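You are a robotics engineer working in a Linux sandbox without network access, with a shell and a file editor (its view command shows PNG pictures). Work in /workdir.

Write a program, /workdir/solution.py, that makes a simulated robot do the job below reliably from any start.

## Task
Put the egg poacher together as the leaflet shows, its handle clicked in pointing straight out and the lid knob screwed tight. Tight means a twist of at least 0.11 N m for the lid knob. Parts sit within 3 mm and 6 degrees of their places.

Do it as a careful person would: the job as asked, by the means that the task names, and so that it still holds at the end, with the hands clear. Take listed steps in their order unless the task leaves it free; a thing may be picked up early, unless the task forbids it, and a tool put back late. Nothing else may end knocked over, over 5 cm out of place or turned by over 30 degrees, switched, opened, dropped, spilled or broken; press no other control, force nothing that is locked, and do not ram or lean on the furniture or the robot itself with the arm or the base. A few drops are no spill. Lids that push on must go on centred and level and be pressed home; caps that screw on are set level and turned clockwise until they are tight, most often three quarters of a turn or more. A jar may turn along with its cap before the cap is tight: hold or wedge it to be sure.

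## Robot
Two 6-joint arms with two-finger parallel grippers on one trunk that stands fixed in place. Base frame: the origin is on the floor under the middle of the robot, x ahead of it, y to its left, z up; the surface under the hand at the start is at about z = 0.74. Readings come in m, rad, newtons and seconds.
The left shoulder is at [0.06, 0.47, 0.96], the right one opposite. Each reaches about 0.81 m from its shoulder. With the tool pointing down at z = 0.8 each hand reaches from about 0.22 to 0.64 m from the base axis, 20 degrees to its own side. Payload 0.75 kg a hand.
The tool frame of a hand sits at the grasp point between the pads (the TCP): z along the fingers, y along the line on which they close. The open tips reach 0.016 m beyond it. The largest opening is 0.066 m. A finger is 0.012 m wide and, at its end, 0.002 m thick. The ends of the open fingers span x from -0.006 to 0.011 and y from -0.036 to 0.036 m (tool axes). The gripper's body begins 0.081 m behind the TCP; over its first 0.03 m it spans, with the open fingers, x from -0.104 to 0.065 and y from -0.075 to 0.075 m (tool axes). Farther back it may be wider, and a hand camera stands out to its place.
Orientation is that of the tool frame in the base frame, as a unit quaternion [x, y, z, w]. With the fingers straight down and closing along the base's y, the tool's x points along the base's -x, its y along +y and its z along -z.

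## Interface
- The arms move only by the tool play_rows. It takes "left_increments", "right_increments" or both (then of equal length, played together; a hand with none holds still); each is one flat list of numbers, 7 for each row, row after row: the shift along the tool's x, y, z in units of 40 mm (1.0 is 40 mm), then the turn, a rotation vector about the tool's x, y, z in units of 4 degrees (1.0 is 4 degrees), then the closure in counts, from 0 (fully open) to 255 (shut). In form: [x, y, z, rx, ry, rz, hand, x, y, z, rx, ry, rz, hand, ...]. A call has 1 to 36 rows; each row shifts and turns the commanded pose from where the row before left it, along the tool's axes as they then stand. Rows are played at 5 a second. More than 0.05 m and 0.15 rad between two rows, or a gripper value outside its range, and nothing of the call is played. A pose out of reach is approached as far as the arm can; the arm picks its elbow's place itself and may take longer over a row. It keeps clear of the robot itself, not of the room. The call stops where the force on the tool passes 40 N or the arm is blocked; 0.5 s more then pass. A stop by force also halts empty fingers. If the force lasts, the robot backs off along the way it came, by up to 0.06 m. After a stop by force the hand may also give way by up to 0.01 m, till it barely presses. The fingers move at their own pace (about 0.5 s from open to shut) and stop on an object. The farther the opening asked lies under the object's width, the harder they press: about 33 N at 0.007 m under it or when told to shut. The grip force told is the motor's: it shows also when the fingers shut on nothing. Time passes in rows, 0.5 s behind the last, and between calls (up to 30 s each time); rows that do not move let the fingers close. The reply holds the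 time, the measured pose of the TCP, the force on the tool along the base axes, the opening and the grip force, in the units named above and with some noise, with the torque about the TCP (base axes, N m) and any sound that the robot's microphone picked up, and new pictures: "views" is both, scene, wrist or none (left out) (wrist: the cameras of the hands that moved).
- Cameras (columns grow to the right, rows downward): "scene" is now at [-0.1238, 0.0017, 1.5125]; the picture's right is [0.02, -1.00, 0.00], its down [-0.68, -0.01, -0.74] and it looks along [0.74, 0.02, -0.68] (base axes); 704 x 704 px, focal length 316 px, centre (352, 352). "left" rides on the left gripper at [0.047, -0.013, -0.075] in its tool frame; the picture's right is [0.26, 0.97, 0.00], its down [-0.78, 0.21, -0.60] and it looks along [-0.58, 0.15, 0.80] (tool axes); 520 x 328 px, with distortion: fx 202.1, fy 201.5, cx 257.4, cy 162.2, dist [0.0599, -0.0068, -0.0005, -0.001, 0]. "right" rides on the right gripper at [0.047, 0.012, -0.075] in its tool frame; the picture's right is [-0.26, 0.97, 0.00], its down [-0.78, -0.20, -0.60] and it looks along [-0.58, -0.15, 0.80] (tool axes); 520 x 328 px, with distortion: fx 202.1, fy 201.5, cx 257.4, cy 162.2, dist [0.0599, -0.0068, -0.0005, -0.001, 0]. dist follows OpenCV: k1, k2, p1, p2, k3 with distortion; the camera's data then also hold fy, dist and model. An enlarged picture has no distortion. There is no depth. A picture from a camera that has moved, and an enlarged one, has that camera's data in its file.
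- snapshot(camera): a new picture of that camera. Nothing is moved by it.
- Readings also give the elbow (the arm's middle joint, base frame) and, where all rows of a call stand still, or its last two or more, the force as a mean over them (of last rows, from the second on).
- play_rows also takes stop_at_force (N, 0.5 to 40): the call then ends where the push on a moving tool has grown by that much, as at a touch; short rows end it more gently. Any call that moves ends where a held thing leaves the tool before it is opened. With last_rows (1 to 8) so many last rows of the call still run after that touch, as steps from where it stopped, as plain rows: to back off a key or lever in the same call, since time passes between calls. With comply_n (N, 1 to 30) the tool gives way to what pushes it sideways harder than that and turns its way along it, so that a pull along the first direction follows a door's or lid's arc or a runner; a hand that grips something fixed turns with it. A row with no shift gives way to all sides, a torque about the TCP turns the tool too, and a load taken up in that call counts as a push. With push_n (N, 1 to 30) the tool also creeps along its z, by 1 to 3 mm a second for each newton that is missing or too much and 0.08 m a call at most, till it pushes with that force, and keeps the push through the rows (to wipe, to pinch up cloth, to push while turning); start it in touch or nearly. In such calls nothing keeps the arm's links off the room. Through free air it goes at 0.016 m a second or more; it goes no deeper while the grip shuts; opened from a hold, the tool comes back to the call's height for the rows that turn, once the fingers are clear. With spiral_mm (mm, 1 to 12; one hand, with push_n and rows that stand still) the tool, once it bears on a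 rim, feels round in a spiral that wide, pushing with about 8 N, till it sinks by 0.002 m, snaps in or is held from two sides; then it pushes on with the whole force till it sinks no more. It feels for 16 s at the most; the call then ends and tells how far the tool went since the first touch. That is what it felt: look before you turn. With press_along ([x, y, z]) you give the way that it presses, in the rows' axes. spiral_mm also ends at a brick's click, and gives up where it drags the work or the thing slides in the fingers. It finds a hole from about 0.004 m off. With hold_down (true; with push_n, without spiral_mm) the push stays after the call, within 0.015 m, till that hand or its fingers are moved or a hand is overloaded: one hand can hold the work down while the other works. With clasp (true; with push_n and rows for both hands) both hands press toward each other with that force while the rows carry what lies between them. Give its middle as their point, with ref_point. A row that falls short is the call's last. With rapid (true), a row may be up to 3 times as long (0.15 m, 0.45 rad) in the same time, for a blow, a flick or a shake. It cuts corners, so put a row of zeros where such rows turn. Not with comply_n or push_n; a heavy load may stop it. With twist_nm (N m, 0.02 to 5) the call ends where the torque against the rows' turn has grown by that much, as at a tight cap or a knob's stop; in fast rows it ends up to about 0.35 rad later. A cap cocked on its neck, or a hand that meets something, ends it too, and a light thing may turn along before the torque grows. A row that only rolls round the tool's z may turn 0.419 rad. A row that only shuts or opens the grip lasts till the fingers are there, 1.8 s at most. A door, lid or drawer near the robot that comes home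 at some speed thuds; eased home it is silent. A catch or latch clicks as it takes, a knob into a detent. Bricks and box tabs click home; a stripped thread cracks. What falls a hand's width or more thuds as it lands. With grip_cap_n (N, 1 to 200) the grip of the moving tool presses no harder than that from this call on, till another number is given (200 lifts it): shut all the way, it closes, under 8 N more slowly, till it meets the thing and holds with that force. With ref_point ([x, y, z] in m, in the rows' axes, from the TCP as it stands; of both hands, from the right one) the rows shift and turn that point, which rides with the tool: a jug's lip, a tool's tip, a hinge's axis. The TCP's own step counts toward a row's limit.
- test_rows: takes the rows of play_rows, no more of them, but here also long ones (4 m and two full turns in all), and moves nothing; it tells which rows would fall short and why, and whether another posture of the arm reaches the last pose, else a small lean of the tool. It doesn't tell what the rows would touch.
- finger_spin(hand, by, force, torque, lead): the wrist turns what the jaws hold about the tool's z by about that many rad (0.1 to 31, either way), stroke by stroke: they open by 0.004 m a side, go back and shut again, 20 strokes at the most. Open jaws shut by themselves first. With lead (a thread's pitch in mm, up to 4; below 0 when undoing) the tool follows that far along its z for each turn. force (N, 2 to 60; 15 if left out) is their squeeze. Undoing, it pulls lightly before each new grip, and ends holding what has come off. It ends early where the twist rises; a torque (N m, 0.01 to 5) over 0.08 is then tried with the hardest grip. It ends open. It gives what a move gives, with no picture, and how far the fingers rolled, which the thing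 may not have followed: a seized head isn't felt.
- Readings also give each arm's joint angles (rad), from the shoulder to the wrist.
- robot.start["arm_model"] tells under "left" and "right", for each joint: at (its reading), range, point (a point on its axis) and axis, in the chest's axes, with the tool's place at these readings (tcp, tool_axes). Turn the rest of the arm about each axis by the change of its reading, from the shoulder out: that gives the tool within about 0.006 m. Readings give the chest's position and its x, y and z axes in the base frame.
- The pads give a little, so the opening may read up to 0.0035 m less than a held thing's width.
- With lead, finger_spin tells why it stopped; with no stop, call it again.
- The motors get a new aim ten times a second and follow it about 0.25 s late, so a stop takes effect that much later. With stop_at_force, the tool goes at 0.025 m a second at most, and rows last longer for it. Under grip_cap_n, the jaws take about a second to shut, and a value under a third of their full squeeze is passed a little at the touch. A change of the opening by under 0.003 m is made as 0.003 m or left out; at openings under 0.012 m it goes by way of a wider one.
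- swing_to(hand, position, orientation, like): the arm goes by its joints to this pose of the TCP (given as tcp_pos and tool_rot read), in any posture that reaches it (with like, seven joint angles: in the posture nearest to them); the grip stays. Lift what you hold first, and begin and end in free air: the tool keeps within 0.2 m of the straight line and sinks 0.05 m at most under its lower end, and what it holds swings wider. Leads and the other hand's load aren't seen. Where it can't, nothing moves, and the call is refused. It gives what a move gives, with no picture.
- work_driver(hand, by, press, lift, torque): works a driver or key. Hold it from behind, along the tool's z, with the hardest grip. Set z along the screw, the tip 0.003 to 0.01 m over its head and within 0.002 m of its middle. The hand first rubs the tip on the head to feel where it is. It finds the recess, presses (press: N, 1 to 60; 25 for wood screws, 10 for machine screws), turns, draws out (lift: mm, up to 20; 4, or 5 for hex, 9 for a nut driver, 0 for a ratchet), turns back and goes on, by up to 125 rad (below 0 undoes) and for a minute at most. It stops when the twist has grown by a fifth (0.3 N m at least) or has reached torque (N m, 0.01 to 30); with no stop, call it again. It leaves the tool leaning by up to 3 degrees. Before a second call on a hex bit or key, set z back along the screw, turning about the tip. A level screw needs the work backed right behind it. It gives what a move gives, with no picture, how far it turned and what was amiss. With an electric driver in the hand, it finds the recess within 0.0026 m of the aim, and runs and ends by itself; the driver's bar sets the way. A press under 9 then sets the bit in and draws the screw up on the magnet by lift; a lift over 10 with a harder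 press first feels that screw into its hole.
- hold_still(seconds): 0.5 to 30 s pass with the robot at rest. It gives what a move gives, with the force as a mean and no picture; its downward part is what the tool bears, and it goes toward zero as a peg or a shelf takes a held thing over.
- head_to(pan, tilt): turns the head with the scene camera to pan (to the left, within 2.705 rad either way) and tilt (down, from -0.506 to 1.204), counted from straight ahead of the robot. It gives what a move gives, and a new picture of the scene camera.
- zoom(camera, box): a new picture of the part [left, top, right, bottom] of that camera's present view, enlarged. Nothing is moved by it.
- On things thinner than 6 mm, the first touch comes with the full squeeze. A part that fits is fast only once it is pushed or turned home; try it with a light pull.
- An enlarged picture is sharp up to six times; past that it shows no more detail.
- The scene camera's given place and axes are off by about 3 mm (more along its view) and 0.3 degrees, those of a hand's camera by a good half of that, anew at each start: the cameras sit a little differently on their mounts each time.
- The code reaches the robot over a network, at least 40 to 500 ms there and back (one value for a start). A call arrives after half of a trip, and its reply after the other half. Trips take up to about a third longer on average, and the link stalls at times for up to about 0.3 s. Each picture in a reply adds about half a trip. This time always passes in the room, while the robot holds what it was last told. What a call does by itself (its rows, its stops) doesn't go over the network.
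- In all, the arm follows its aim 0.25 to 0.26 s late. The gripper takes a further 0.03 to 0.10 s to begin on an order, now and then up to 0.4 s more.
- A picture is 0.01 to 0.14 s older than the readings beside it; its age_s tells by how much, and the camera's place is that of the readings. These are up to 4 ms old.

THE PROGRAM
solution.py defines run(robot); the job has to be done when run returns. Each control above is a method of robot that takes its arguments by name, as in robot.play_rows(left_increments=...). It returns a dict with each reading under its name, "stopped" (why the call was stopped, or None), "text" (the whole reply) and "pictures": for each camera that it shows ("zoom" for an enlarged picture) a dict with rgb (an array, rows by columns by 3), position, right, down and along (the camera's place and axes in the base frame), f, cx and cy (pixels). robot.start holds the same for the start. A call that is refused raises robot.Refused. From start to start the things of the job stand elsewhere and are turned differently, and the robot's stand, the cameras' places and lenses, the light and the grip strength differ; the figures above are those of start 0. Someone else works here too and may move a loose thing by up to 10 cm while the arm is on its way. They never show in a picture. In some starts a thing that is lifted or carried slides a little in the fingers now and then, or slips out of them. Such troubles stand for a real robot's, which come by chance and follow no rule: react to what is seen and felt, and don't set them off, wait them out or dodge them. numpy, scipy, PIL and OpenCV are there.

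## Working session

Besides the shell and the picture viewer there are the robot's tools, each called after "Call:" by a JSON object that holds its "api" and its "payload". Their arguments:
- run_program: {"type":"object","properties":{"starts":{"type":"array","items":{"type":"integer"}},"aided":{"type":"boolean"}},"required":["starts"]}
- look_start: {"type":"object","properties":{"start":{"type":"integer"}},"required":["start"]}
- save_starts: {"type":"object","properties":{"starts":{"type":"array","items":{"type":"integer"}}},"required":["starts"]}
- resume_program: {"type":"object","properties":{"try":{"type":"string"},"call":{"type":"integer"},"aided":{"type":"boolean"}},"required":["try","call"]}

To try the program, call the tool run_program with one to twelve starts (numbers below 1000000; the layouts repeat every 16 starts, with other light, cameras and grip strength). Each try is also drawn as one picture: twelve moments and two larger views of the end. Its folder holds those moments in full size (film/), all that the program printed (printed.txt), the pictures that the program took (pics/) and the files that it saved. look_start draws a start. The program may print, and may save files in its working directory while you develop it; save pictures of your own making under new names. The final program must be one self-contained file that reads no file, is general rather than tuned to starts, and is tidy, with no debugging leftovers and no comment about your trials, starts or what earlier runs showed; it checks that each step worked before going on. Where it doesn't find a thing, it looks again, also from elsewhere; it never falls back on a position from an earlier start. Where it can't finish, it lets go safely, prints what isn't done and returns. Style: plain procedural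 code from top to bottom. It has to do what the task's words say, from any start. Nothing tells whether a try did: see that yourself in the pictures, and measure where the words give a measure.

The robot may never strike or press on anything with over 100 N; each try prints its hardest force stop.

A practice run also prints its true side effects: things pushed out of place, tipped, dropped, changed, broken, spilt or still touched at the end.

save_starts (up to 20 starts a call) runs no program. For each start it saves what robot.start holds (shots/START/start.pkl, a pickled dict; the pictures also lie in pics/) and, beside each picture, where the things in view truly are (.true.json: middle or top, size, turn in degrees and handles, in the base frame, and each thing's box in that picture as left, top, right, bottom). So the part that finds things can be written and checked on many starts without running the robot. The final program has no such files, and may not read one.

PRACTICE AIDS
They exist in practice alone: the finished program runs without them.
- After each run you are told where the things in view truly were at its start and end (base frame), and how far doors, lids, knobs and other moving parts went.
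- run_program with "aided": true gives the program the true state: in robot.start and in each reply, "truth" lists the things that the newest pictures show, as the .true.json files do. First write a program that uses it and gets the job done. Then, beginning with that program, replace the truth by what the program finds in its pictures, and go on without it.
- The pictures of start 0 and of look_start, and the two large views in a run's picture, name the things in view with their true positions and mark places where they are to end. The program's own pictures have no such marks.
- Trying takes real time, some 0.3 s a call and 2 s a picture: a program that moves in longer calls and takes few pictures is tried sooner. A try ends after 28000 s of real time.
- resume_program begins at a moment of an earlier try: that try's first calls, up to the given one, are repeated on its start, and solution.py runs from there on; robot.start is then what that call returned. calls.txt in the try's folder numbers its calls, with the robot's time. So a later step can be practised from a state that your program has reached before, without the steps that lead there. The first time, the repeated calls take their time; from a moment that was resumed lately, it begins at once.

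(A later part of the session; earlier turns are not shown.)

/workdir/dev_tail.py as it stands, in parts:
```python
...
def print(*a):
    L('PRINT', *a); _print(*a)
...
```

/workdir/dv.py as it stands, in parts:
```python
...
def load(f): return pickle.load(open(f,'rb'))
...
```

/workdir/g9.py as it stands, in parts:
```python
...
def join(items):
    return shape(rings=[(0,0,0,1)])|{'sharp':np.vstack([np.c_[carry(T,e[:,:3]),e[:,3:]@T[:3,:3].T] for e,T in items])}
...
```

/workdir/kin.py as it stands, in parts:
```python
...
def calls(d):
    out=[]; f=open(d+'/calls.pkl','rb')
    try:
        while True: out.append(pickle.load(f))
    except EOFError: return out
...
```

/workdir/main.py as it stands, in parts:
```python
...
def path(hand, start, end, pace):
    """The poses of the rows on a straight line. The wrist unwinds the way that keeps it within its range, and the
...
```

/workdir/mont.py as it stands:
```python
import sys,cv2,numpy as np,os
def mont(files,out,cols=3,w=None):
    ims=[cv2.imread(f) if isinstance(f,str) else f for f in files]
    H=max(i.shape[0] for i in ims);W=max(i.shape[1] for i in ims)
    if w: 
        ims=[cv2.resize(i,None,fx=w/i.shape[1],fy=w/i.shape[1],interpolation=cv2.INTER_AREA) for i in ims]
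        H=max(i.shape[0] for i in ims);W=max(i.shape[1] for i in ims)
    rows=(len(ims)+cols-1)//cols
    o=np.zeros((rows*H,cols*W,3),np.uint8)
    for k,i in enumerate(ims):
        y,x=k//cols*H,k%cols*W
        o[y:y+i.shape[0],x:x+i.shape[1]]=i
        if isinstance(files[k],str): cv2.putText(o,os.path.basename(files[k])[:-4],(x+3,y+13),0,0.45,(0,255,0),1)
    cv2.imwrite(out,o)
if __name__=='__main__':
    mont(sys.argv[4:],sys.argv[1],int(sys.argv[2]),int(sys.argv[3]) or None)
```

View /workdir/runs/031_start53/film.png

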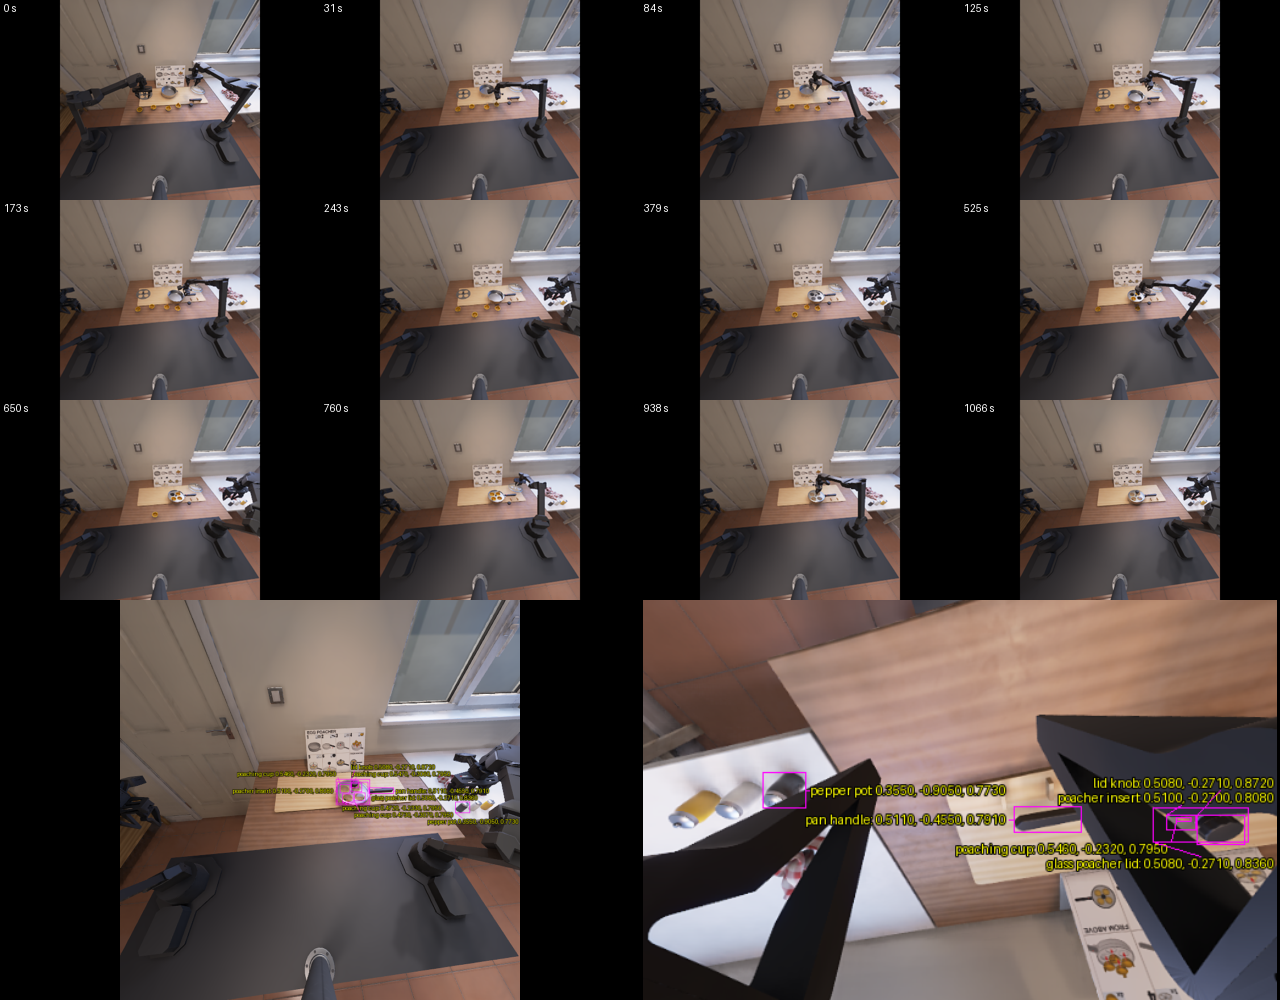

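```bash
cd /workdir; cat > judge.py <<'EOF'
import numpy as np,sys
def wrap(d,p=360): return (d+p/2)%p-p/2
def judge(line):
    v=line.split(); s=v[0]; a=np.array(v[1:],float).reshape(-1,3); ins,cups,lid,h=a[0],a[1:5],a[5],a[6]
    c=(ins[:2]+lid[:2])/2; d=np.degrees(np.arctan2(*(h[:2]-c)[::-1]))
    skew=wrap(h[2]-d)*184/117; pan=h[2]-skew
    out=[]
    for x,y,t in cups:
        b=np.degrees(np.arctan2(y-c[1],x-c[0])); hole=pan+45+90*round(wrap(b-pan-45)/90)
        out.append((wrap(t-hole),np.hypot(x-c[0]-52*np.cos(np.radians(hole)),y-c[1]-52*np.sin(np.radians(hole)))))
    out=np.array(out)
    print(s,f"handle skew {skew:5.1f} insert {wrap(ins[2]-pan,90):5.1f} cup turns",np.round(out[:,0],1),"cup off mm",np.round(out[:,1],1),f"lid-insert {np.linalg.norm(lid[:2]-ins[:2]):.1f} knob-lid",)
for l in open(sys.argv[1]): judge(l)
EOF
cat > e031.txt <<'EOF'
44 462 -163 92 424 -127 139 426 -201 -133 500 -198 -40 497 -124 52 463 -162 74 467 -347 -89
45 451 -149 2 486 -111 47 414 -187 -133 413 -113 134 488 -185 -44 450 -149 74 455 -333 -89
46 488 -240 0 450 -276 -136 524 -276 -43 525 -203 45 452 -203 135 489 -240 86 492 -424 -88
47 466 -167 -91 503 -131 43 429 -203 -135 429 -130 134 502 -204 -47 467 -166 9 466 -351 -91
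48 501 -212 -174 461 -179 141 534 -172 52 468 -252 -129 541 -244 -38 502 -212 -126 520 -395 -84
49 481 -139 -178 516 -101 48 445 -177 -133 443 -104 138 519 -174 -43 480 -139 52 491 -323 -87
50 454 -147 0 491 -184 -44 491 -110 46 417 -110 136 418 -184 -135 455 -148 -80 456 -332 -90
51 453 -173 -178 488 -134 47 491 -208 -43 414 -137 138 417 -210 -133 454 -174 -48 461 -359 -87
52 499 -261 96 466 -301 -128 539 -293 -39 458 -228 139 531 -220 51 500 -261 105 521 -444 -84
53 510 -270 91 547 -306 -45 546 -232 46 472 -233 136 473 -307 -133 508 -271 127 511 -455 -90
54 487 -153 89 524 -117 45 451 -116 134 524 -190 -46 449 -189 -136 486 -152 -104 484 -336 -91
55 454 -111 93 490 -72 48 416 -76 138 493 -146 -42 420 -149 -133 455 -111 -90 464 -294 -87
EOF
python3 judge.py e031.txt
python3 - <<'EOF'
k={44:(-102,74),45:(142,74),46:(179,86),47:(-119,9),48:(168,-126),49:(140,52),50:(129,-80),51:(140,-48),52:(-116,105),53:(-91,127),54:(140,-104),55:(40,-90)}
print({s:(a-b)%360 for s,(a,b) in k.items()})
EOF
cat kn.py | head -20
python3 mont.py /tmp/m.png 4 400 $(for s in 44 45 46 47 48 49 50 51 52 53 54 55; do ls runs/031_start$s/pics/*zoom.png | sort -V | tail -1; done)
```

```text
44 handle skew  -0.6 insert   0.4 cup turns [2.4 0.4 3.4 5.4] cup off mm [0.7 1.1 0.4 1.4] lid-insert 1.4 knob-lid
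45 handle skew  -0.6 insert   0.4 cup turns [ 0.4  0.4 -2.6 -0.6] cup off mm [0.3 0.8 0.4 0.4] lid-insert 1.0 knob-lid
46 handle skew   1.4 insert  -0.6 cup turns [-1.6  1.4 -0.6 -0.6] cup off mm [2.4 1.7 0.2 0.9] lid-insert 1.0 knob-lid
47 handle skew  -1.3 insert  -1.3 cup turns [-2.3 -0.3 -1.3 -2.3] cup off mm [1.5 1.1 0.5 1.8] lid-insert 1.4 knob-lid
48 handle skew   0.4 insert   0.4 cup turns [0.4 1.4 0.4 1.4] cup off mm [0.3 0.5 0.6 1.2] lid-insert 1.0 knob-lid
49 handle skew  -0.4 insert  -1.4 cup turns [-0.4 -1.4 -0.4 -1.4] cup off mm [1.3 1.3 1.5 0.6] lid-insert 1.0 knob-lid
50 handle skew  -0.7 insert  -0.7 cup turns [ 0.3  0.3  0.3 -0.7] cup off mm [0.8 0.3 1.2 0.8] lid-insert 1.4 knob-lid
51 handle skew   1.1 insert   0.1 cup turns [0.1 0.1 1.1 0.1] cup off mm [1.8 1.1 1.8 1.8] lid-insert 1.4 knob-lid
52 handle skew  -1.1 insert  -1.1 cup turns [-0.1 -1.1 -3.1 -1.1] cup off mm [1.9 1.5 1.2 0.4] lid-insert 1.0 knob-lid
53 handle skew  -1.0 insert   0.0 cup turns [-1.  0.  0.  1.] cup off mm [0.9 1.4 1.4 0.9] lid-insert 2.2 knob-lid
54 handle skew  -0.3 insert  -0.3 cup turns [ 0.7 -0.3 -0.3 -0.3] cup off mm [0.9 1.1 1.2 0.3] lid-insert 1.4 knob-lid
55 handle skew   0.0 insert   0.0 cup turns [ 0.  0.  0. -1.] cup off mm [0.8 0.2 0.2 0.7] lid-insert 1.0 knob-lid
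{44: 184, 45: 68, 46: 93, 47: 232, 48: 294, 49: 88, 50: 209, 51: 188, 52: 139, 53: 142, 54: 244, 55: 130}
import sys,glob,pickle,re
from main import *
for d in sorted(sum([glob.glob(f'runs/{a}*') for a in sys.argv[1:]],[])):
    L=open(d+'/log.txt').read().split('\n'); out=[]; on=False; py=None; tot=0
    for l in L:
        if 'load_knob' in l: out.append('piv'+re.sub(r' +',' ',l.split('] [')[-1]).strip().split(' ')[1 if l.split('] [')[-1].strip()[0] else 1])
        if 'see_knob' in l: lean=re.sub(r' +',' ',l.split('lean')[-1])
        if '> tighten_knob' in l: on=True; out.append('|'+lean); first=True
        if 'STATE' in l: on=False
        m=re.search(r'-> \[(.*?)\] yaw (\S+) ax \[(.*?)\]',l)
        if m:
            y=float(m.group(2))
            if on and 'twist_nm' in l:
                t=(py-y)%360; t=t-360 if t>330 else t; tot+=t
                if first: out.append('ax('+re.sub(r' +',' ',m.group(3).strip())+')'); p0=np.array(m.group(1).split(),float); first=False
                p1=np.array(m.group(1).split(),float); ax=re.sub(r' +',' ',m.group(3).strip())
                out.append(f"{'T' if '0.17' in l[l.index('twist_nm'):][:18] else ''}{t:.0f}{'*' if 'torque grew' in l else ''}")
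            py=y
        if 'sits_knob' in l: out.append('sits'+re.sub(r' +',' ',l.split('score')[1])[:28])
    if tot: print(d[5:],' '.join(out),f'total {tot:.0f} drift {np.round(p1-p0)} ax({ax})')
```

View /tmp/m.png

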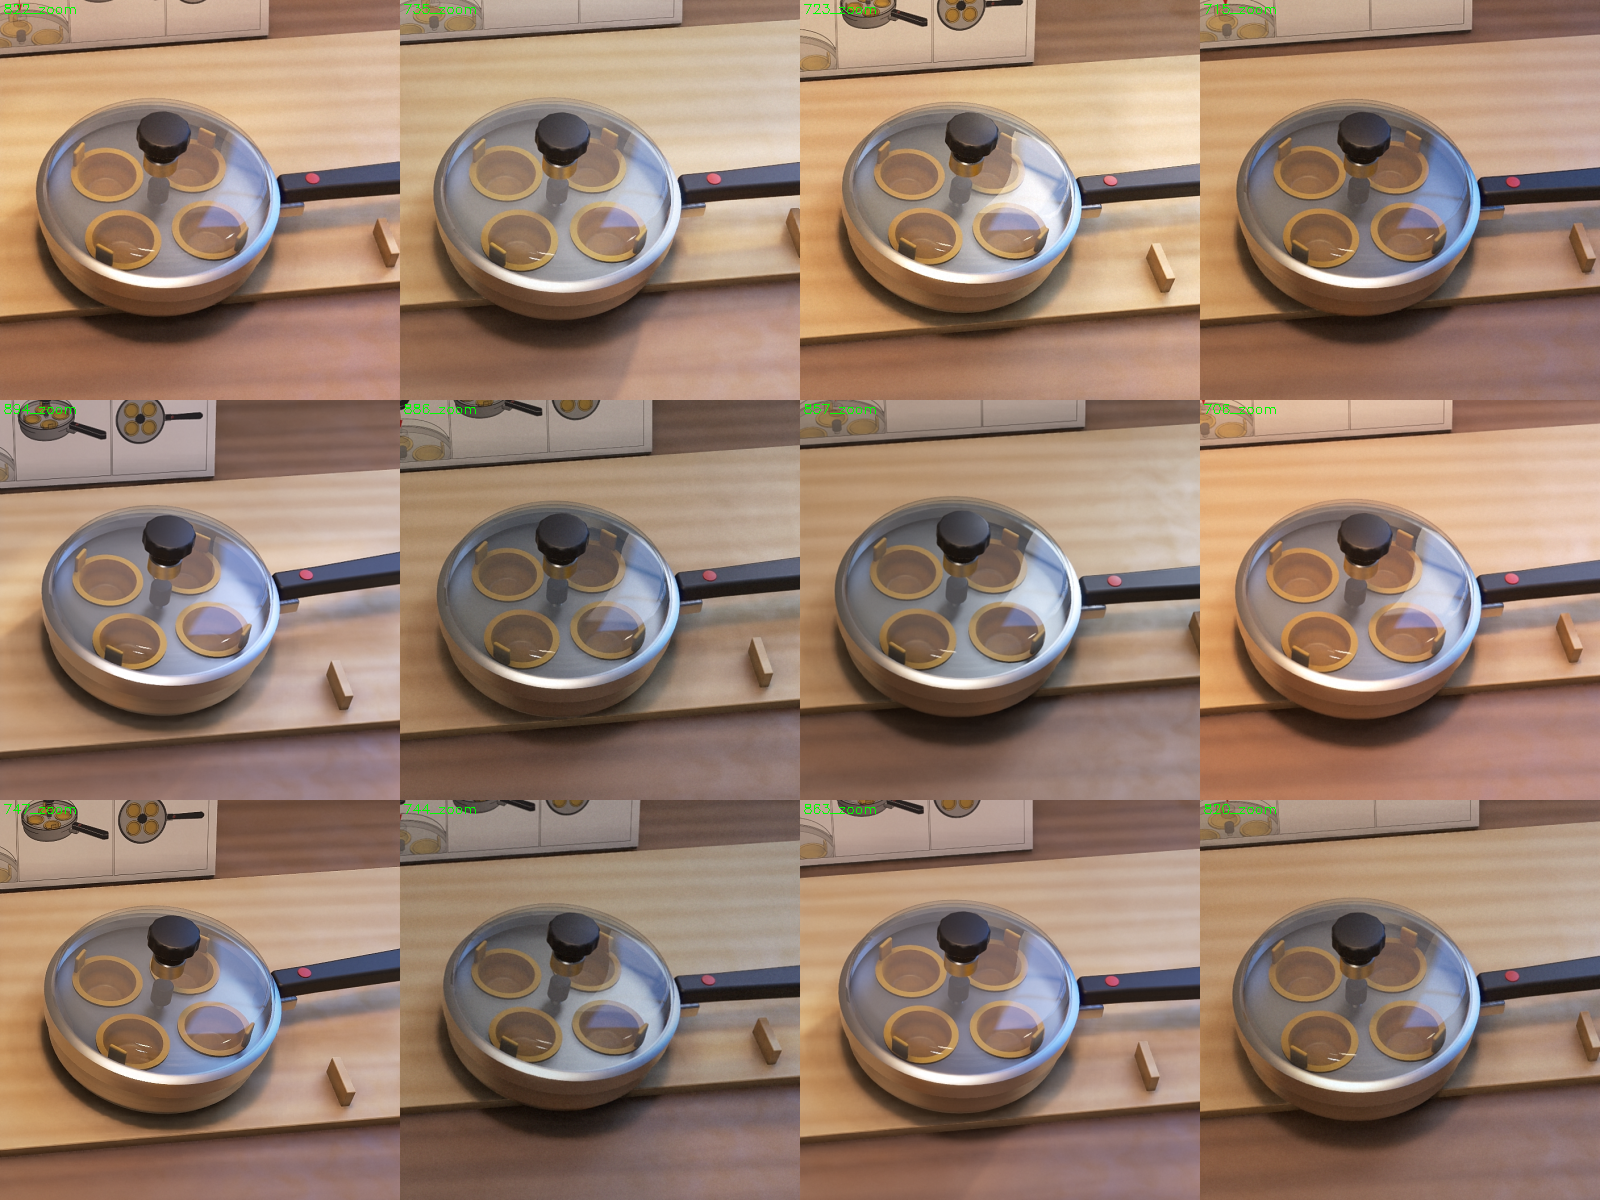

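```bash
cd /workdir
for s in 53 49 55; do echo == $s; awk '{print $4}' runs/031_start$s/calls.txt | sort | uniq -c; grep -v -E "^[0-9]+ [0-9.]+ s [a-z_]+$" runs/031_start$s/calls.txt | head -5; done; cat runs/031_start53/pics/$(ls runs/031_start53/pics | grep json | sed -n 30p); ls runs/031_start53/pics | wc -l;  ls runs/031_start53/pics | grep png | head -40 | tr '\n' ' '
```

```text
== 53
      1 head_to
    559 play_rows
     43 snapshot
     83 zoom
== 49
      1 head_to
    667 play_rows
     45 snapshot
    114 zoom
== 55
      1 head_to
    618 play_rows
     41 snapshot
    103 zoom
{"position": [0.4584, -0.4655, 0.9317], "right": [-0.9493, 0.3142, 0.0078], "down": [0.2542, 0.7532, 0.6066], "along": [0.1848, 0.5779, -0.7949], "f": 420.5, "cx": 303.0, "cy": 321.4, "age_s": 0.026}260
000_left.png 000_right.png 000_scene.png 001_scene.png 005_zoom.png 006_zoom.png 007_zoom.png 008_zoom.png 009_zoom.png 011_zoom.png 012_zoom.png 013_zoom.png 014_zoom.png 015_zoom.png 019_right.png 021_zoom.png 037_zoom.png 039_zoom.png 063_zoom.png 064_zoom.png 065_zoom.png 068_right.png 070_zoom.png 095_zoom.png 096_zoom.png 099_right.png 101_right.png 103_right.png 106_zoom.png 121_zoom.png 123_zoom.png 124_zoom.png 140_zoom.png 142_zoom.png 152_zoom.png 153_zoom.png 155_left.png 158_zoom.png 172_zoom.png 174_zoom.png 
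```

```bash
cd /workdir; cat > seq.py <<'EOF'
import sys,json,glob,os,numpy as np
d=sys.argv[1]; C=[l.split() for l in open(d+'/calls.txt')]
P=sorted(glob.glob(d+'/pics/*.json'),key=lambda f:int(os.path.basename(f).split('_')[0]))[3:]
C2=[c for c in C if c[3] in('zoom','snapshot','head_to')]
out=[];last=0
for f,c in zip(P,C2):
    j=json.load(open(f)); p=j['position']; n=os.path.basename(f)[:-5]
    k=('W' if j['f']<1200 else 's') if p[2]>1.4 else f"h({p[0]:.2f},{p[1]:.2f},{p[2]:.2f})"
    if k=='W': out.append('\n')
    gap=int(c[0])-last-1; last=int(c[0])
    out.append((f"+{gap} " if gap else '')+f"{n.split('_')[0]}{k}"+(f"[#{c[0]} t{float(c[1]):.0f}]" if k=='W' else ''))
print(' '.join(out))
EOF
python3 seq.py runs/031_start53
```

```text
 001W[#1 t1] 
 +2 005W[#4 t9] 006s 007s 008s 009s 011s 012s 013s 014s 015s +1 019h(0.42,-0.30,0.92) +1 021h(0.43,-0.30,0.91) +12 037h(0.42,-0.30,0.92) +1 039h(0.36,-0.30,0.93) 
 +18 063W[#51 t72] 064s 065s +1 068h(0.55,-0.20,0.96) +1 070h(0.55,-0.20,0.93) 
 +19 095W[#77 t117] 096s +1 099h(0.51,-0.43,0.98) +1 101h(0.51,-0.43,0.95) +1 103h(0.47,-0.47,0.92) +1 106h(0.47,-0.46,0.91) +12 121h(0.46,-0.47,0.93) +1 123s 124h(0.51,-0.43,0.97) +13 140h(0.50,-0.43,0.90) +1 142s 
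 +7 152W[#126 t185] 153s +1 155h(0.41,0.10,0.92) +1 158h(0.41,0.09,0.90) +12 172h(0.40,0.10,0.92) +1 174h(0.28,0.06,0.93) 
 +19 197W[#166 t243] 198s 199s +1 201h(0.55,0.22,0.88) +1 203h(0.57,0.20,0.86) +13 219h(0.57,0.20,0.88) +1 221h(0.44,0.05,0.88) 
 +20 244W[#209 t306] 245s 246s +1 248h(0.42,-0.35,0.97) +1 250h(0.43,-0.35,0.95) +1 252h(0.43,-0.06,0.90) +1 255h(0.44,-0.05,0.88) +11 268h(0.44,-0.05,0.90) +1 270s 271h(0.47,-0.30,0.97) +22 295h(0.46,-0.31,0.88) 
 +4 301W[#262 t380] 302s +1 304h(0.37,-0.28,0.99) +1 306h(0.38,-0.27,0.96) +1 308h(0.25,-0.03,0.93) +1 310h(0.25,-0.02,0.91) +11 323h(0.25,-0.03,0.93) +1 325s 326h(0.42,-0.23,0.99) 
 +26 355W[#313 t449] 356s +1 358h(0.49,-0.39,0.99) +1 360h(0.50,-0.39,0.97) +1 362h(0.38,-0.19,0.93) +1 364h(0.38,-0.18,0.91) +12 378h(0.38,-0.19,0.93) +1 380s 381h(0.54,-0.35,0.99) 
 +25 408W[#364 t519] 409s +1 412h(0.37,-0.24,0.97) +1 414h(0.38,-0.23,0.95) +1 416h(0.34,-0.31,0.93) +1 418h(0.34,-0.31,0.90) +12 431h(0.34,-0.31,0.92) +1 434s 435h(0.44,-0.28,0.98) 
 +25 462W[#415 t589] 463s +1 465h(0.35,0.15,0.93) +1 467h(0.35,0.15,0.91) +13 482h(0.35,0.15,0.92) +1 484h(0.26,-0.04,0.92) 
 +18 504W[#455 t650] 505s 506s +1 508h(0.63,-0.30,0.99) +1 510h(0.63,-0.29,0.96) +1 512h(0.26,-0.01,0.93) +1 514h(0.26,-0.01,0.90) +10 526h(0.26,-0.01,0.93) +1 528s 529h(0.59,-0.25,0.99) 
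 +28 559W[#508 t731] 560s +1 562h(0.38,-0.26,1.01) +1 564h(0.39,-0.25,0.98) +1 566h(0.60,-0.58,0.92) +1 568h(0.62,-0.58,0.91) +14 584h(0.59,-0.54,0.93) 
 +18 603W[#551 t798] 604s 605s +1 608h(0.39,-0.29,1.02) +1 610h(0.40,-0.29,0.99) +1 612h(0.60,-0.53,0.94) +1 614h(0.60,-0.53,0.92) +12 627h(0.60,-0.53,0.93) +1 629s 630h(0.46,-0.25,1.00) +15 647h(0.46,-0.26,0.93) 
 +4 652W[#598 t864] 653s +1 655h(0.41,-0.29,1.06) +1 657h(0.41,-0.28,1.03) +1 659h(0.38,-0.41,0.91) +1 661h(0.37,-0.41,0.88) +11 674h(0.37,-0.41,0.91) +1 676s 677h(0.46,-0.27,1.04) 
 +62 743W[#685 t1065] 744s
```

```bash
cd /workdir; P=runs/031_start53/pics; python3 mont.py /tmp/m.png 3 520 $P/560_zoom.png $P/566_right.png $P/568_*.png $P/584_*.png $P/603_zoom.png $P/604_zoom.png; sed -n 508,552p runs/031_start53/calls.txt | tr '\n' ';'
```

```text
508 731.1 s zoom;509 731.7 s zoom;510 738.0 s play_rows;511 738.1 s snapshot;512 740.4 s play_rows;513 740.6 s snapshot;514 746.0 s play_rows;515 746.2 s snapshot;516 748.2 s play_rows;517 748.3 s snapshot;518 750.3 s play_rows;519 751.6 s play_rows;520 752.8 s play_rows;521 753.9 s play_rows;522 755.0 s play_rows;523 756.2 s play_rows;524 757.3 s play_rows;525 758.3 s play_rows;526 760.0 s play_rows;527 761.6 s play_rows;528 763.1 s play_rows;529 765.1 s play_rows;530 766.6 s play_rows;531 770.5 s play_rows;532 770.6 s snapshot;533 772.2 s play_rows;534 773.5 s play_rows;535 774.7 s play_rows;536 776.0 s play_rows;537 777.2 s play_rows;538 778.3 s play_rows;539 779.4 s play_rows;540 780.4 s play_rows;541 781.5 s play_rows;542 782.5 s play_rows;543 783.6 s play_rows;544 784.7 s play_rows;545 785.7 s play_rows;546 786.8 s play_rows;547 787.9 s play_rows;548 789.9 s play_rows;549 792.6 s play_rows;550 797.9 s play_rows;551 798.0 s zoom;552 798.7 s zoom;
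```

View /tmp/m.png

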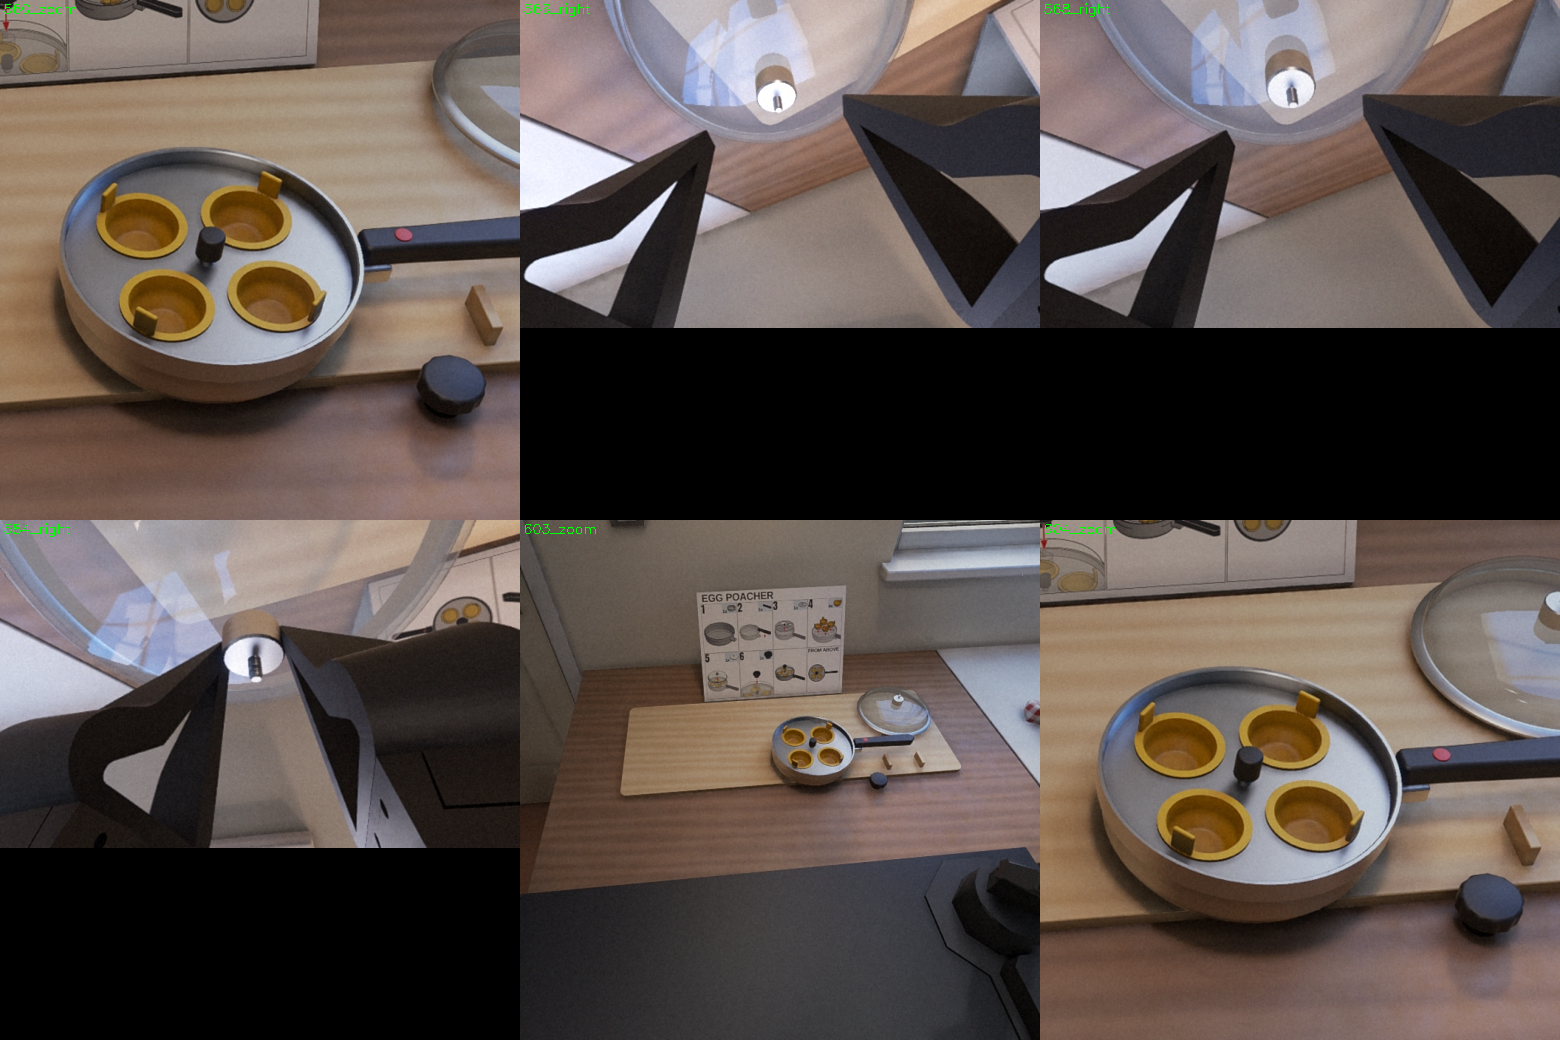

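```bash
cd /workdir; ls -d runs/*start{5,21,37}; for r in runs/027_start37 runs/026_start21; do echo == $r; awk '/> take_hold right lid/{f=1} f{print} /load_lid/{if(f) exit}' $r/log.txt | tail -9 | sed -E 's/ +/ /g' | cut -c1-190; done; grep -h "passed its limit" runs/0[12]*/log.txt | grep "#" | sed -E 's/ +/ /g' | cut -c1-260
```

```text
runs/007_start5
runs/008_start5
runs/023_start5
runs/024_start5
runs/026_start21
runs/027_start37
runs/030_start5
== runs/027_start37
 #551 t894 play r n2 d[-0. 0.5 -2.5] g85 -> [ 688.7 -607.5 813.4] yaw -16.7 ax [-19.8 -0.1] F[-3.3 0.5 1.9] M[0.07 0.16 0. ] op 44.0 
 #552 t895 play r n2 d[-0.3 0.5 -2.5] g85 -> [ 690.1 -606.5 812.9] yaw -16.7 ax [-20. 0.] F[ 3. -1.2 1.8] M[ 0.08 0.16 -0.02] op 44.0 
 #553 t897 play r n2 d[-1.3 -0.1 -2.5] g85 -> [ 688.6 -606.2 808.8] yaw -16.7 ax [-20. 0.] F[ 5.2 -0.7 2.7] M[0.09 0.2 0.05] op 44.0 
 short [ 0.4 0.5 -1.1]
 #554 t898 play r n4 d[0. 0. 0.] g255 -> [ 688.7 -607. 808.8] yaw -16.7 ax [-20. 0.] F[ 3.4 -1.4 4.1] M[-0.02 0.32 0.08] op 27.0 
 #555 t900 play r n5 d[ 5.2 -1.2 34.8] g255 -> [ 684. -609. 817.1] yaw -16.8 ax [-18.1 -0.4] F[13.8 -3.5 -6.5] M[ 0.05 -0.08 0. ] op 27.0 
 #556 t902 play r n7 d[-1.2 3.4 51.6] g255 -> [ 685.7 -605.2 867.4] yaw -16.8 ax [-22.2 0.6] F[17.3 -4.1 -5.4] M[-0.03 0.03 0. ] op 27.0 
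 > sight_load right
 d/104_load_lid score 0.85 grasp changed [1.2 0.3 7.6] [-0.3 -1.2 0.8]
== runs/026_start21
 #575 t786 play r n2 d[ 0.2 0.3 -2.5] g85 -> [ 688.5 -608.5 816.2] yaw -18.0 ax [-19.5 0.5] F[ 3.2 -0.6 2.8] M[ 0.1 0.19 -0.02] op 44.0 
 #576 t787 play r n2 d[-0.1 0.6 -2.5] g85 -> [ 688.6 -607.8 813.1] yaw -18.0 ax [-19.5 0.5] F[ 2.4 -1.3 3. ] M[0.09 0.17 0.04] op 44.0 
 #577 t788 play r n2 d[-0.3 0.3 -2.5] g85 -> [ 687.5 -607.2 809.8] yaw -17.6 ax [-19.4 0.3] F[ 1.7 -0.2 2.3] M[-0.02 0.19 0.03] op 44.0 
 short [-0.7 0.1 -0.1]
 #578 t790 play r n4 d[0. 0. 0.] g255 -> [ 687.5 -607. 809.4] yaw -17.6 ax [-19.3 0.3] F[-10.9 2.2 1.7] M[ 0.03 -0.39 0.06] op 27.1 
 #579 t792 play r n5 d[ 5.1 -1. 34.8] g255 -> [ 683.8 -607.5 814.7] yaw -17.6 ax [-17.7 0.2] F[-1.1 -0.4 -7.4] M[-0.03 -0.22 -0.05] op 27.1 
 #580 t794 play r n7 d[-2.4 1.6 54.6] g255 -> [ 685. -607. 870.3] yaw -17.8 ax [-21.7 0.7] F[16.4 -4.4 -3.8] M[-0.02 0.03 0. ] op 27.1 
 > sight_load right
 d/105_load_lid score 0.87 grasp changed [-0.7 0. -0.3] [ 0. -1.4 -0.1]
 #188 t330 play r n4 d[ 0.1 0.1 -10. ] g255 -> [ 521.8 -212.3 830.3] yaw 29.6 ax [-20.1 -12.9] F[-2. -0.9 2.8] Mz -0.10 op 17.0 stopped in row 4 (right hand): the force on the tool passed its limit at 40 N (the readings are from after the stop); the commanded 
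 #483 t800 play r n19 d[-123.6 281.7 95. ] g255 -> [ 668.8 -489.1 868. ] yaw 0.5 ax [-10.1 -5.3] F[-10.2 0.6 -3.1] Mz -0.03 op 27.1 stopped in row 6 (right hand): the force on the tool passed its limit at 50 N (the readings are from after the stop); the comman
#767 t1345 play r n4 d[0. 0. 0.] g255 -> [ 528.4 -224.8 862.6] yaw 124.8 ax [-1.2 -3.5] F[ 2.1 0.2 -0.6] M[-0.05 0.1 -0.02] op 33.8 stopped in row 3 (right hand): the force on the tool passed its limit at 40 N (the readings are from after the stop); the comman
 #590 t1026 play r n7 d[-6.6 1.3 55.5] g255 -> [ 672.8 -610.8 809.9] yaw -33.5 ax [-17.6 8.7] F[-5.9 0.5 -3.7] M[-0.03 -0.03 0.03] op 27.0 stopped in row 7 (right hand): the force on the tool passed its limit at 40 N (the readings are from after the stop); the
 #531 t726 play r n7 d[13.6 2.5 50.5] g255 -> [ 594.6 -437.3 812.7] yaw 14.2 ax [ 6.1 -0.6] F[ 0.9 -0.7 -5.2] M[-0.04 -0.1 0.02] op 27.4 stopped in row 3 (right hand): the force on the tool passed its limit at 40 N (the readings are from after the stop); the c
 #535 t732 play r n23 d[ 28.8 -45.2 25.3] g255 -> [ 587.3 -437.4 846.1] yaw 14.6 ax [10.1 -0.7] F[ 2.9 1.3 -1.7] M[-0.06 0.1 0.03] op 27.4 stopped in row 3 (right hand): the force on the tool passed its limit at 40 N (the readings are from after the stop); the
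 #558 t839 play r n6 d[ 6.8 -2.4 40.3] g255 -> [ 678.5 -490.8 824.8] yaw -0.7 ax [-11.3 -5.4] F[-8.7 0.2 -2.9] M[-0.04 -0.17 -0.02] op 27.2 stopped in row 2 (right hand): the force on the tool passed its limit at 40 N (the readings are from after the stop); th
```

```bash
cd /workdir; python3 seq.py runs/031_start49 | head -12; python3 seq.py runs/031_start55 | cut -c1-330
```

```text
 001W[#1 t1] 
 +2 005W[#4 t9] 006s 007s 008s 009s 010s 012s 013s 014s 015s +1 018h(0.43,-0.26,0.94) +1 020h(0.43,-0.25,0.92) +12 036h(0.42,-0.25,0.94) +1 038h(0.35,-0.27,0.93) 
 +15 058W[#48 t67] 059s 060s +1 063h(0.47,-0.06,0.94) +1 065h(0.48,-0.06,0.91) 
 +20 091W[#75 t113] 092s +1 095h(0.47,-0.31,0.98) +1 097h(0.48,-0.30,0.95) +1 099h(0.42,-0.32,0.92) +1 101h(0.41,-0.31,0.91) 
 +15 121W[#100 t152] 122s 123s +1 126h(0.42,-0.33,0.93) +1 128h(0.41,-0.32,0.91) +12 143h(0.40,-0.32,0.93) +1 145h(0.63,-0.28,0.93) 
 +19 168W[#141 t214] 169s 170s 171s 172s +1 175h(0.47,-0.29,0.98) +1 177h(0.47,-0.29,0.96) +1 179h(0.60,-0.26,0.94) +1 181h(0.61,-0.26,0.91) +13 196h(0.61,-0.27,0.93) +1 199s 200h(0.48,-0.29,0.97) +13 215h(0.47,-0.29,0.90) +1 217h(0.47,-0.29,0.90) +1 219s +9 231h(0.66,-0.31,0.95) 
 +18 251W[#217 t331] 252s 253s +1 256h(0.46,-0.28,0.98) +1 258h(0.47,-0.28,0.96) +1 260h(0.65,-0.34,0.94) +1 262h(0.65,-0.33,0.91) +12 276h(0.65,-0.32,0.93) +2 279s 280h(0.47,-0.27,0.99) +14 296h(0.47,-0.27,0.91) +1 298h(0.47,-0.27,0.91) +1 300s 
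 +8 310W[#272 t414] 311s +1 314h(0.31,0.05,0.93) +1 316h(0.32,0.05,0.91) +12 329h(0.31,0.06,0.92) +1 331h(0.29,0.04,0.93) 
 +18 351W[#311 t467] 352s 354s +1 356h(0.58,0.32,0.90) +1 358h(0.60,0.32,0.88) +12 372h(0.61,0.32,0.90) +1 374h(0.38,0.10,0.91) 
 +18 394W[#351 t523] 395s 396s +1 398h(0.37,-0.24,0.96) +1 400h(0.38,-0.23,0.94) +1 402h(0.35,0.01,0.88) +1 404h(0.37,0.03,0.86) +13 419h(0.37,0.03,0.89) +1 421s 422h(0.42,-0.19,0.94) +20 444h(0.42,-0.20,0.86) 
 +4 449W[#404 t592] 450s +1 452h(0.46,-0.27,0.99) +1 454h(0.46,-0.27,0.96) +1 456h(0.34,-0.28,0.93) +1 458h(0.34,-0.28,0.91) +12 472h(0.34,-0.28,0.93) +1 474s 475h(0.51,-0.22,0.99) 

 001W[#1 t1] 
 +2 005W[#4 t9] 006s 007s 008s 009s 010s 012s 013s 014s 015s +1 018h(0.37,0.01,0.93) +1 020h(0.38,0.01,0.92) +12 036h(0.37,0.01,0.93) +1 038h(0.26,0.01,0.93) 
 +16 059W[#49 t70] 060s 061s +1 064h(0.31,-0.18,0.90) +1 066h(0.32,-0.17,0.88) +12 082h(0.32,-0.18,0.91) +1 084h(0.28,-0.20,0.90) 
 +17 106W[#88 t123] 107s 108s +1 111h(0.49,-0.14,0.93) +1 113h(0.50,-0.12,0.91) 
 +20 138W[#115 t168] 139s +1 141h(0.45,-0.28,0.98) +1 144h(0.45,-0.27,0.95) +1 146h(0.42,-0.32,0.92) +1 148h(0.42,-0.32,0.91) +13 163h(0.41,-0.32,0.93) +1 166s 167h(0.46,-0.27,0.97) +18 187s 
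 +6 195W[#167 t232] 196s +1 199h(0.27,0.18,0.92) +1 201h(0.28,0.17,0.89) +12 215h(0.29,0.18,0.91) +1 217h(0.26,-0.07,0.92) 
 +17 237W[#205 t286] 238s 239s +1 241h(0.39,0.26,0.94) +1 244h(0.40,0.25,0.92) +12 257h(0.39,0.26,0.94) +1 260h(0.25,0.10,0.93) 
 +17 279W[#244 t336] 280s 281s +1 283h(0.54,0.30,0.92) +1 285h(0.55,0.30,0.90) +12 299h(0.54,0.30,0.92) +1 301h(0.41,0.12,0.93) 
 +18 322W[#284 t390] 323s 324s +1 326h(0.38,-0.23,0.95) +1 328h(0.39,-0.22,0.93) +1 330h(0.37,0.02,0.87) +1 332h(0.39,0.05,0.85) 
 +15 350W[#310 t435] 351s 352s +1 354h(0.38,-0.24,0.95) +1 356h(0.39,-0.22,0.93) +1 358h(0.37,0.02,0.87) +1 360h(0.39,0.05,0.86) +11 373h(0.39,0.05,0.87) +1 375s 376h(0.41,-0.17,0.94) +20 398h(0.40,-0.18,0.86) 
 +4 403W[#361 t502] 404s +1 407h(0.31,-0.13,0.98) +1 409h(0.31,-0.13,0.96) +1 411h(0.27,0.02,0.92) +1 413h(0.27,0.02,0.90) +10 424h(0.28,0.02,0.92) +1 426s 427h(0.35,-0.08,0.98) 
 +24 453W[#409 t565] 454s +1 457h(0.43,-0.23,0.99) +1 459h(0.44,-0.23,0.96) +1 461h(0.34,-0.11,0.93) +1 463h(0.35,-0.11,0.90) +12 477h(0.35,-0.11,0.92) +1 479s 480h(0.48,-0.19,0.99) 
 +25 507W[#460 t633] 508s +1 510h(0.47,-0.25,0.99) +1 512h(0.47,-0.25,0.96) +1 514h(0.26,0.04,0.93) +1 516h(0.27,0.04,0.90) +12 529h(0.27,0.04,0.93) +1 532s 533h(0.43,-0.20,0.98) 
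 +25 559W[#511 t705] 560s +1 563h(0.35,0.38,0.94) +1 565h(0.36,0.37,0.92) +12 578h(0.36,0.38,0.93) +1 580h(0.27,0.04,0.93) 
 +17 599W[#549 t757] 600s 601s +1 603h(0.40,-0.15,0.98) +1 605h(0.41,-0.14,0.96) +1 607h(0.33,-0.02,0.92) +1 609h(0.33,-0.01,0.89) +10 620h(0.33,-0.02,0.92) +1 623s 624h(0.46,-0.09,0.98) 
 +26 651W[#600 t828] 652s +1 655h(0.36,-0.16,1.03) +1 657h(0.36,-0.15,1.01) +1 659h(0.54,-0.43,0.95) +1 661h(0.55,-0.42,0.93) +12 674h(0.55,-0.43,0.95) +1 676s 677h(0.41,-0.12,1.02) +16 695h(0.41,-0.12,0.94) 
 +4 700W[#647 t890] 701s +1 703h(0.38,-0.18,1.05) +1 705h(0.38,-0.17,1.03) +1 707h(0.28,-0.20,0.91) +1 709h(0.28,-0.20,0.88) +12 722h(0.28,-0.20,0.91) +1 724s 725h(0.42,-0.13,1.05) +14 741h(0.43,-0.13,0.98) +1 743h(0.43,-0.13,0.98) +1 745h(0.42,-0.14,0.97) 746s +2 749s 750h(0.42,-0.13,1.04) 
 +65 819W[#762 t1129] 820s
```

```bash
cd /workdir; P=runs/031_start49/pics; Q=runs/031_start55/pics; python3 mont.py /tmp/m.png 4 420 $P/123_zoom.png $P/196_*.png $P/215_*.png $P/217_*.png $P/219_zoom.png $P/231_*.png $P/253_zoom.png $P/300_zoom.png $P/311_zoom.png $Q/324_zoom.png $Q/352_zoom.png $Q/404_zoom.png
```

```text
(no output)
```

View /tmp/m.png

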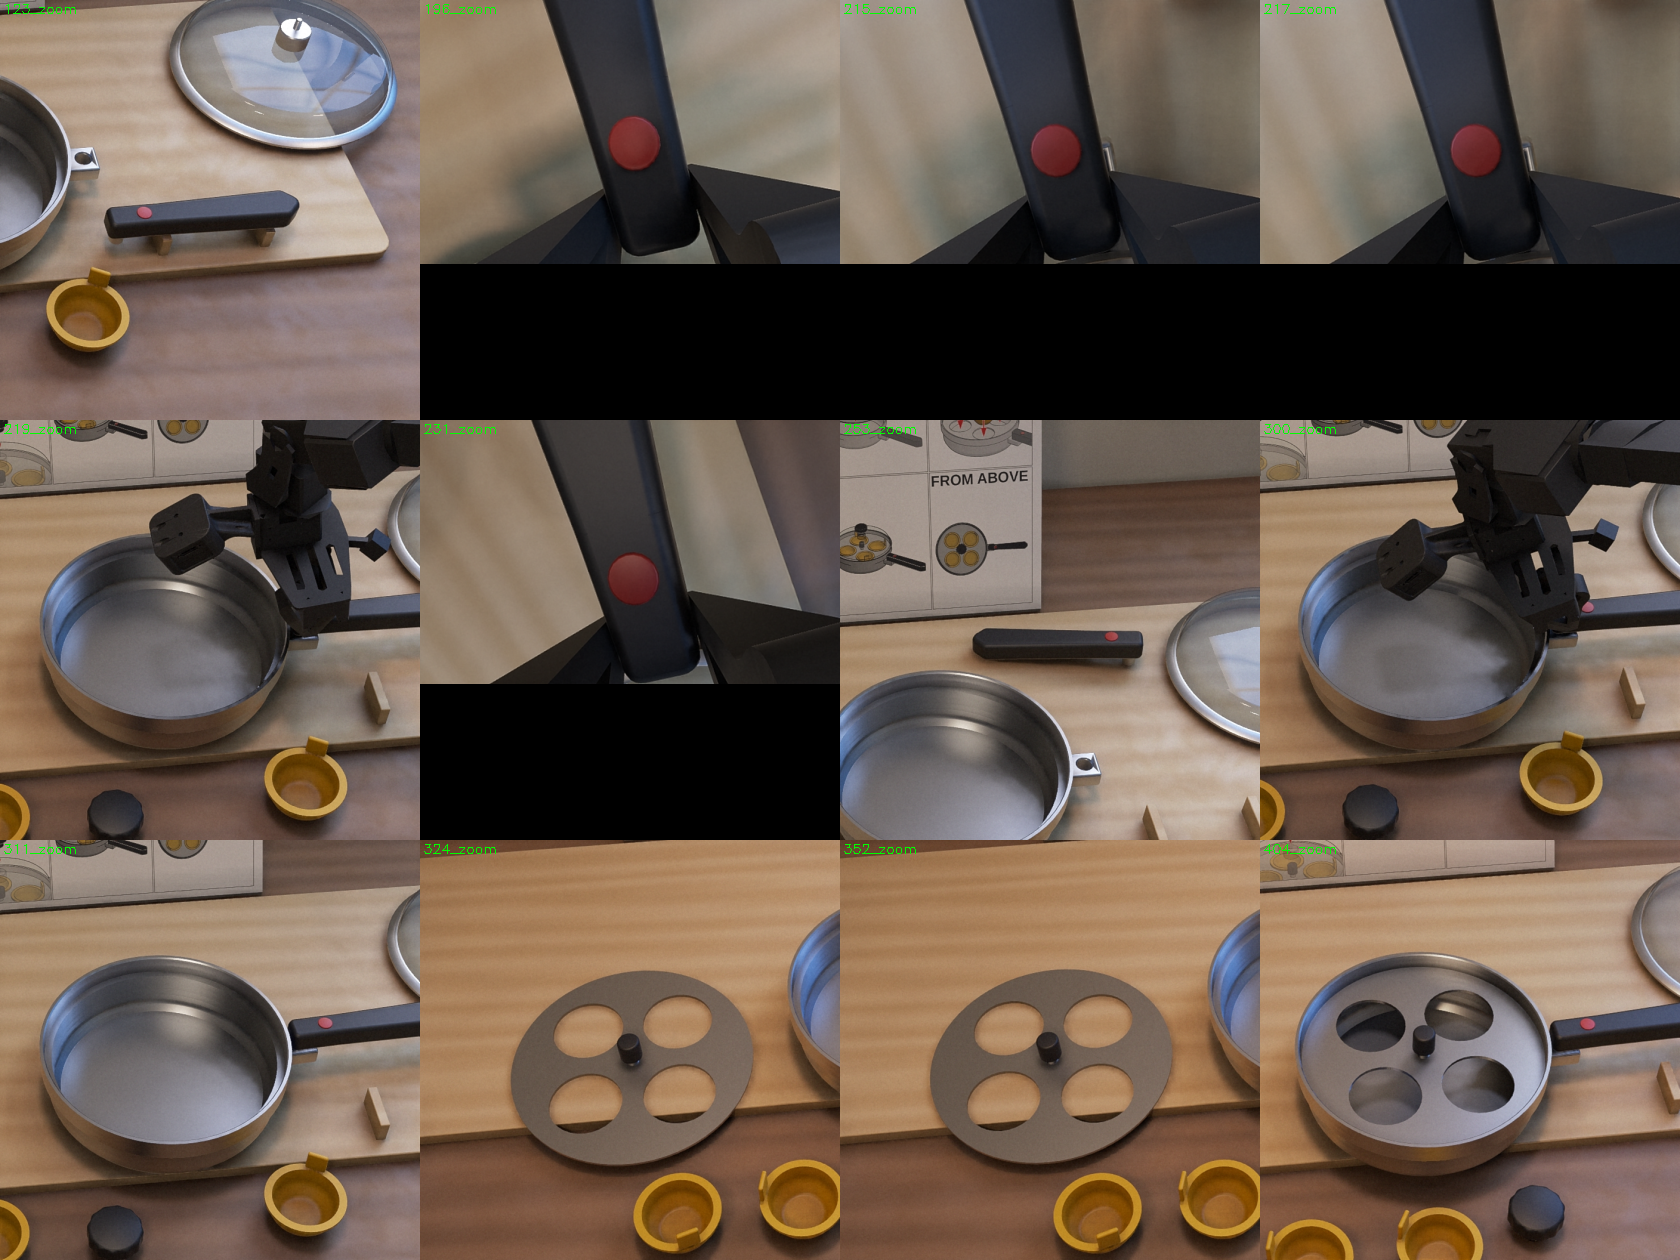

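```bash
cd /workdir; cmp solution.py final_v1.py && echo same
```

```text
same
```

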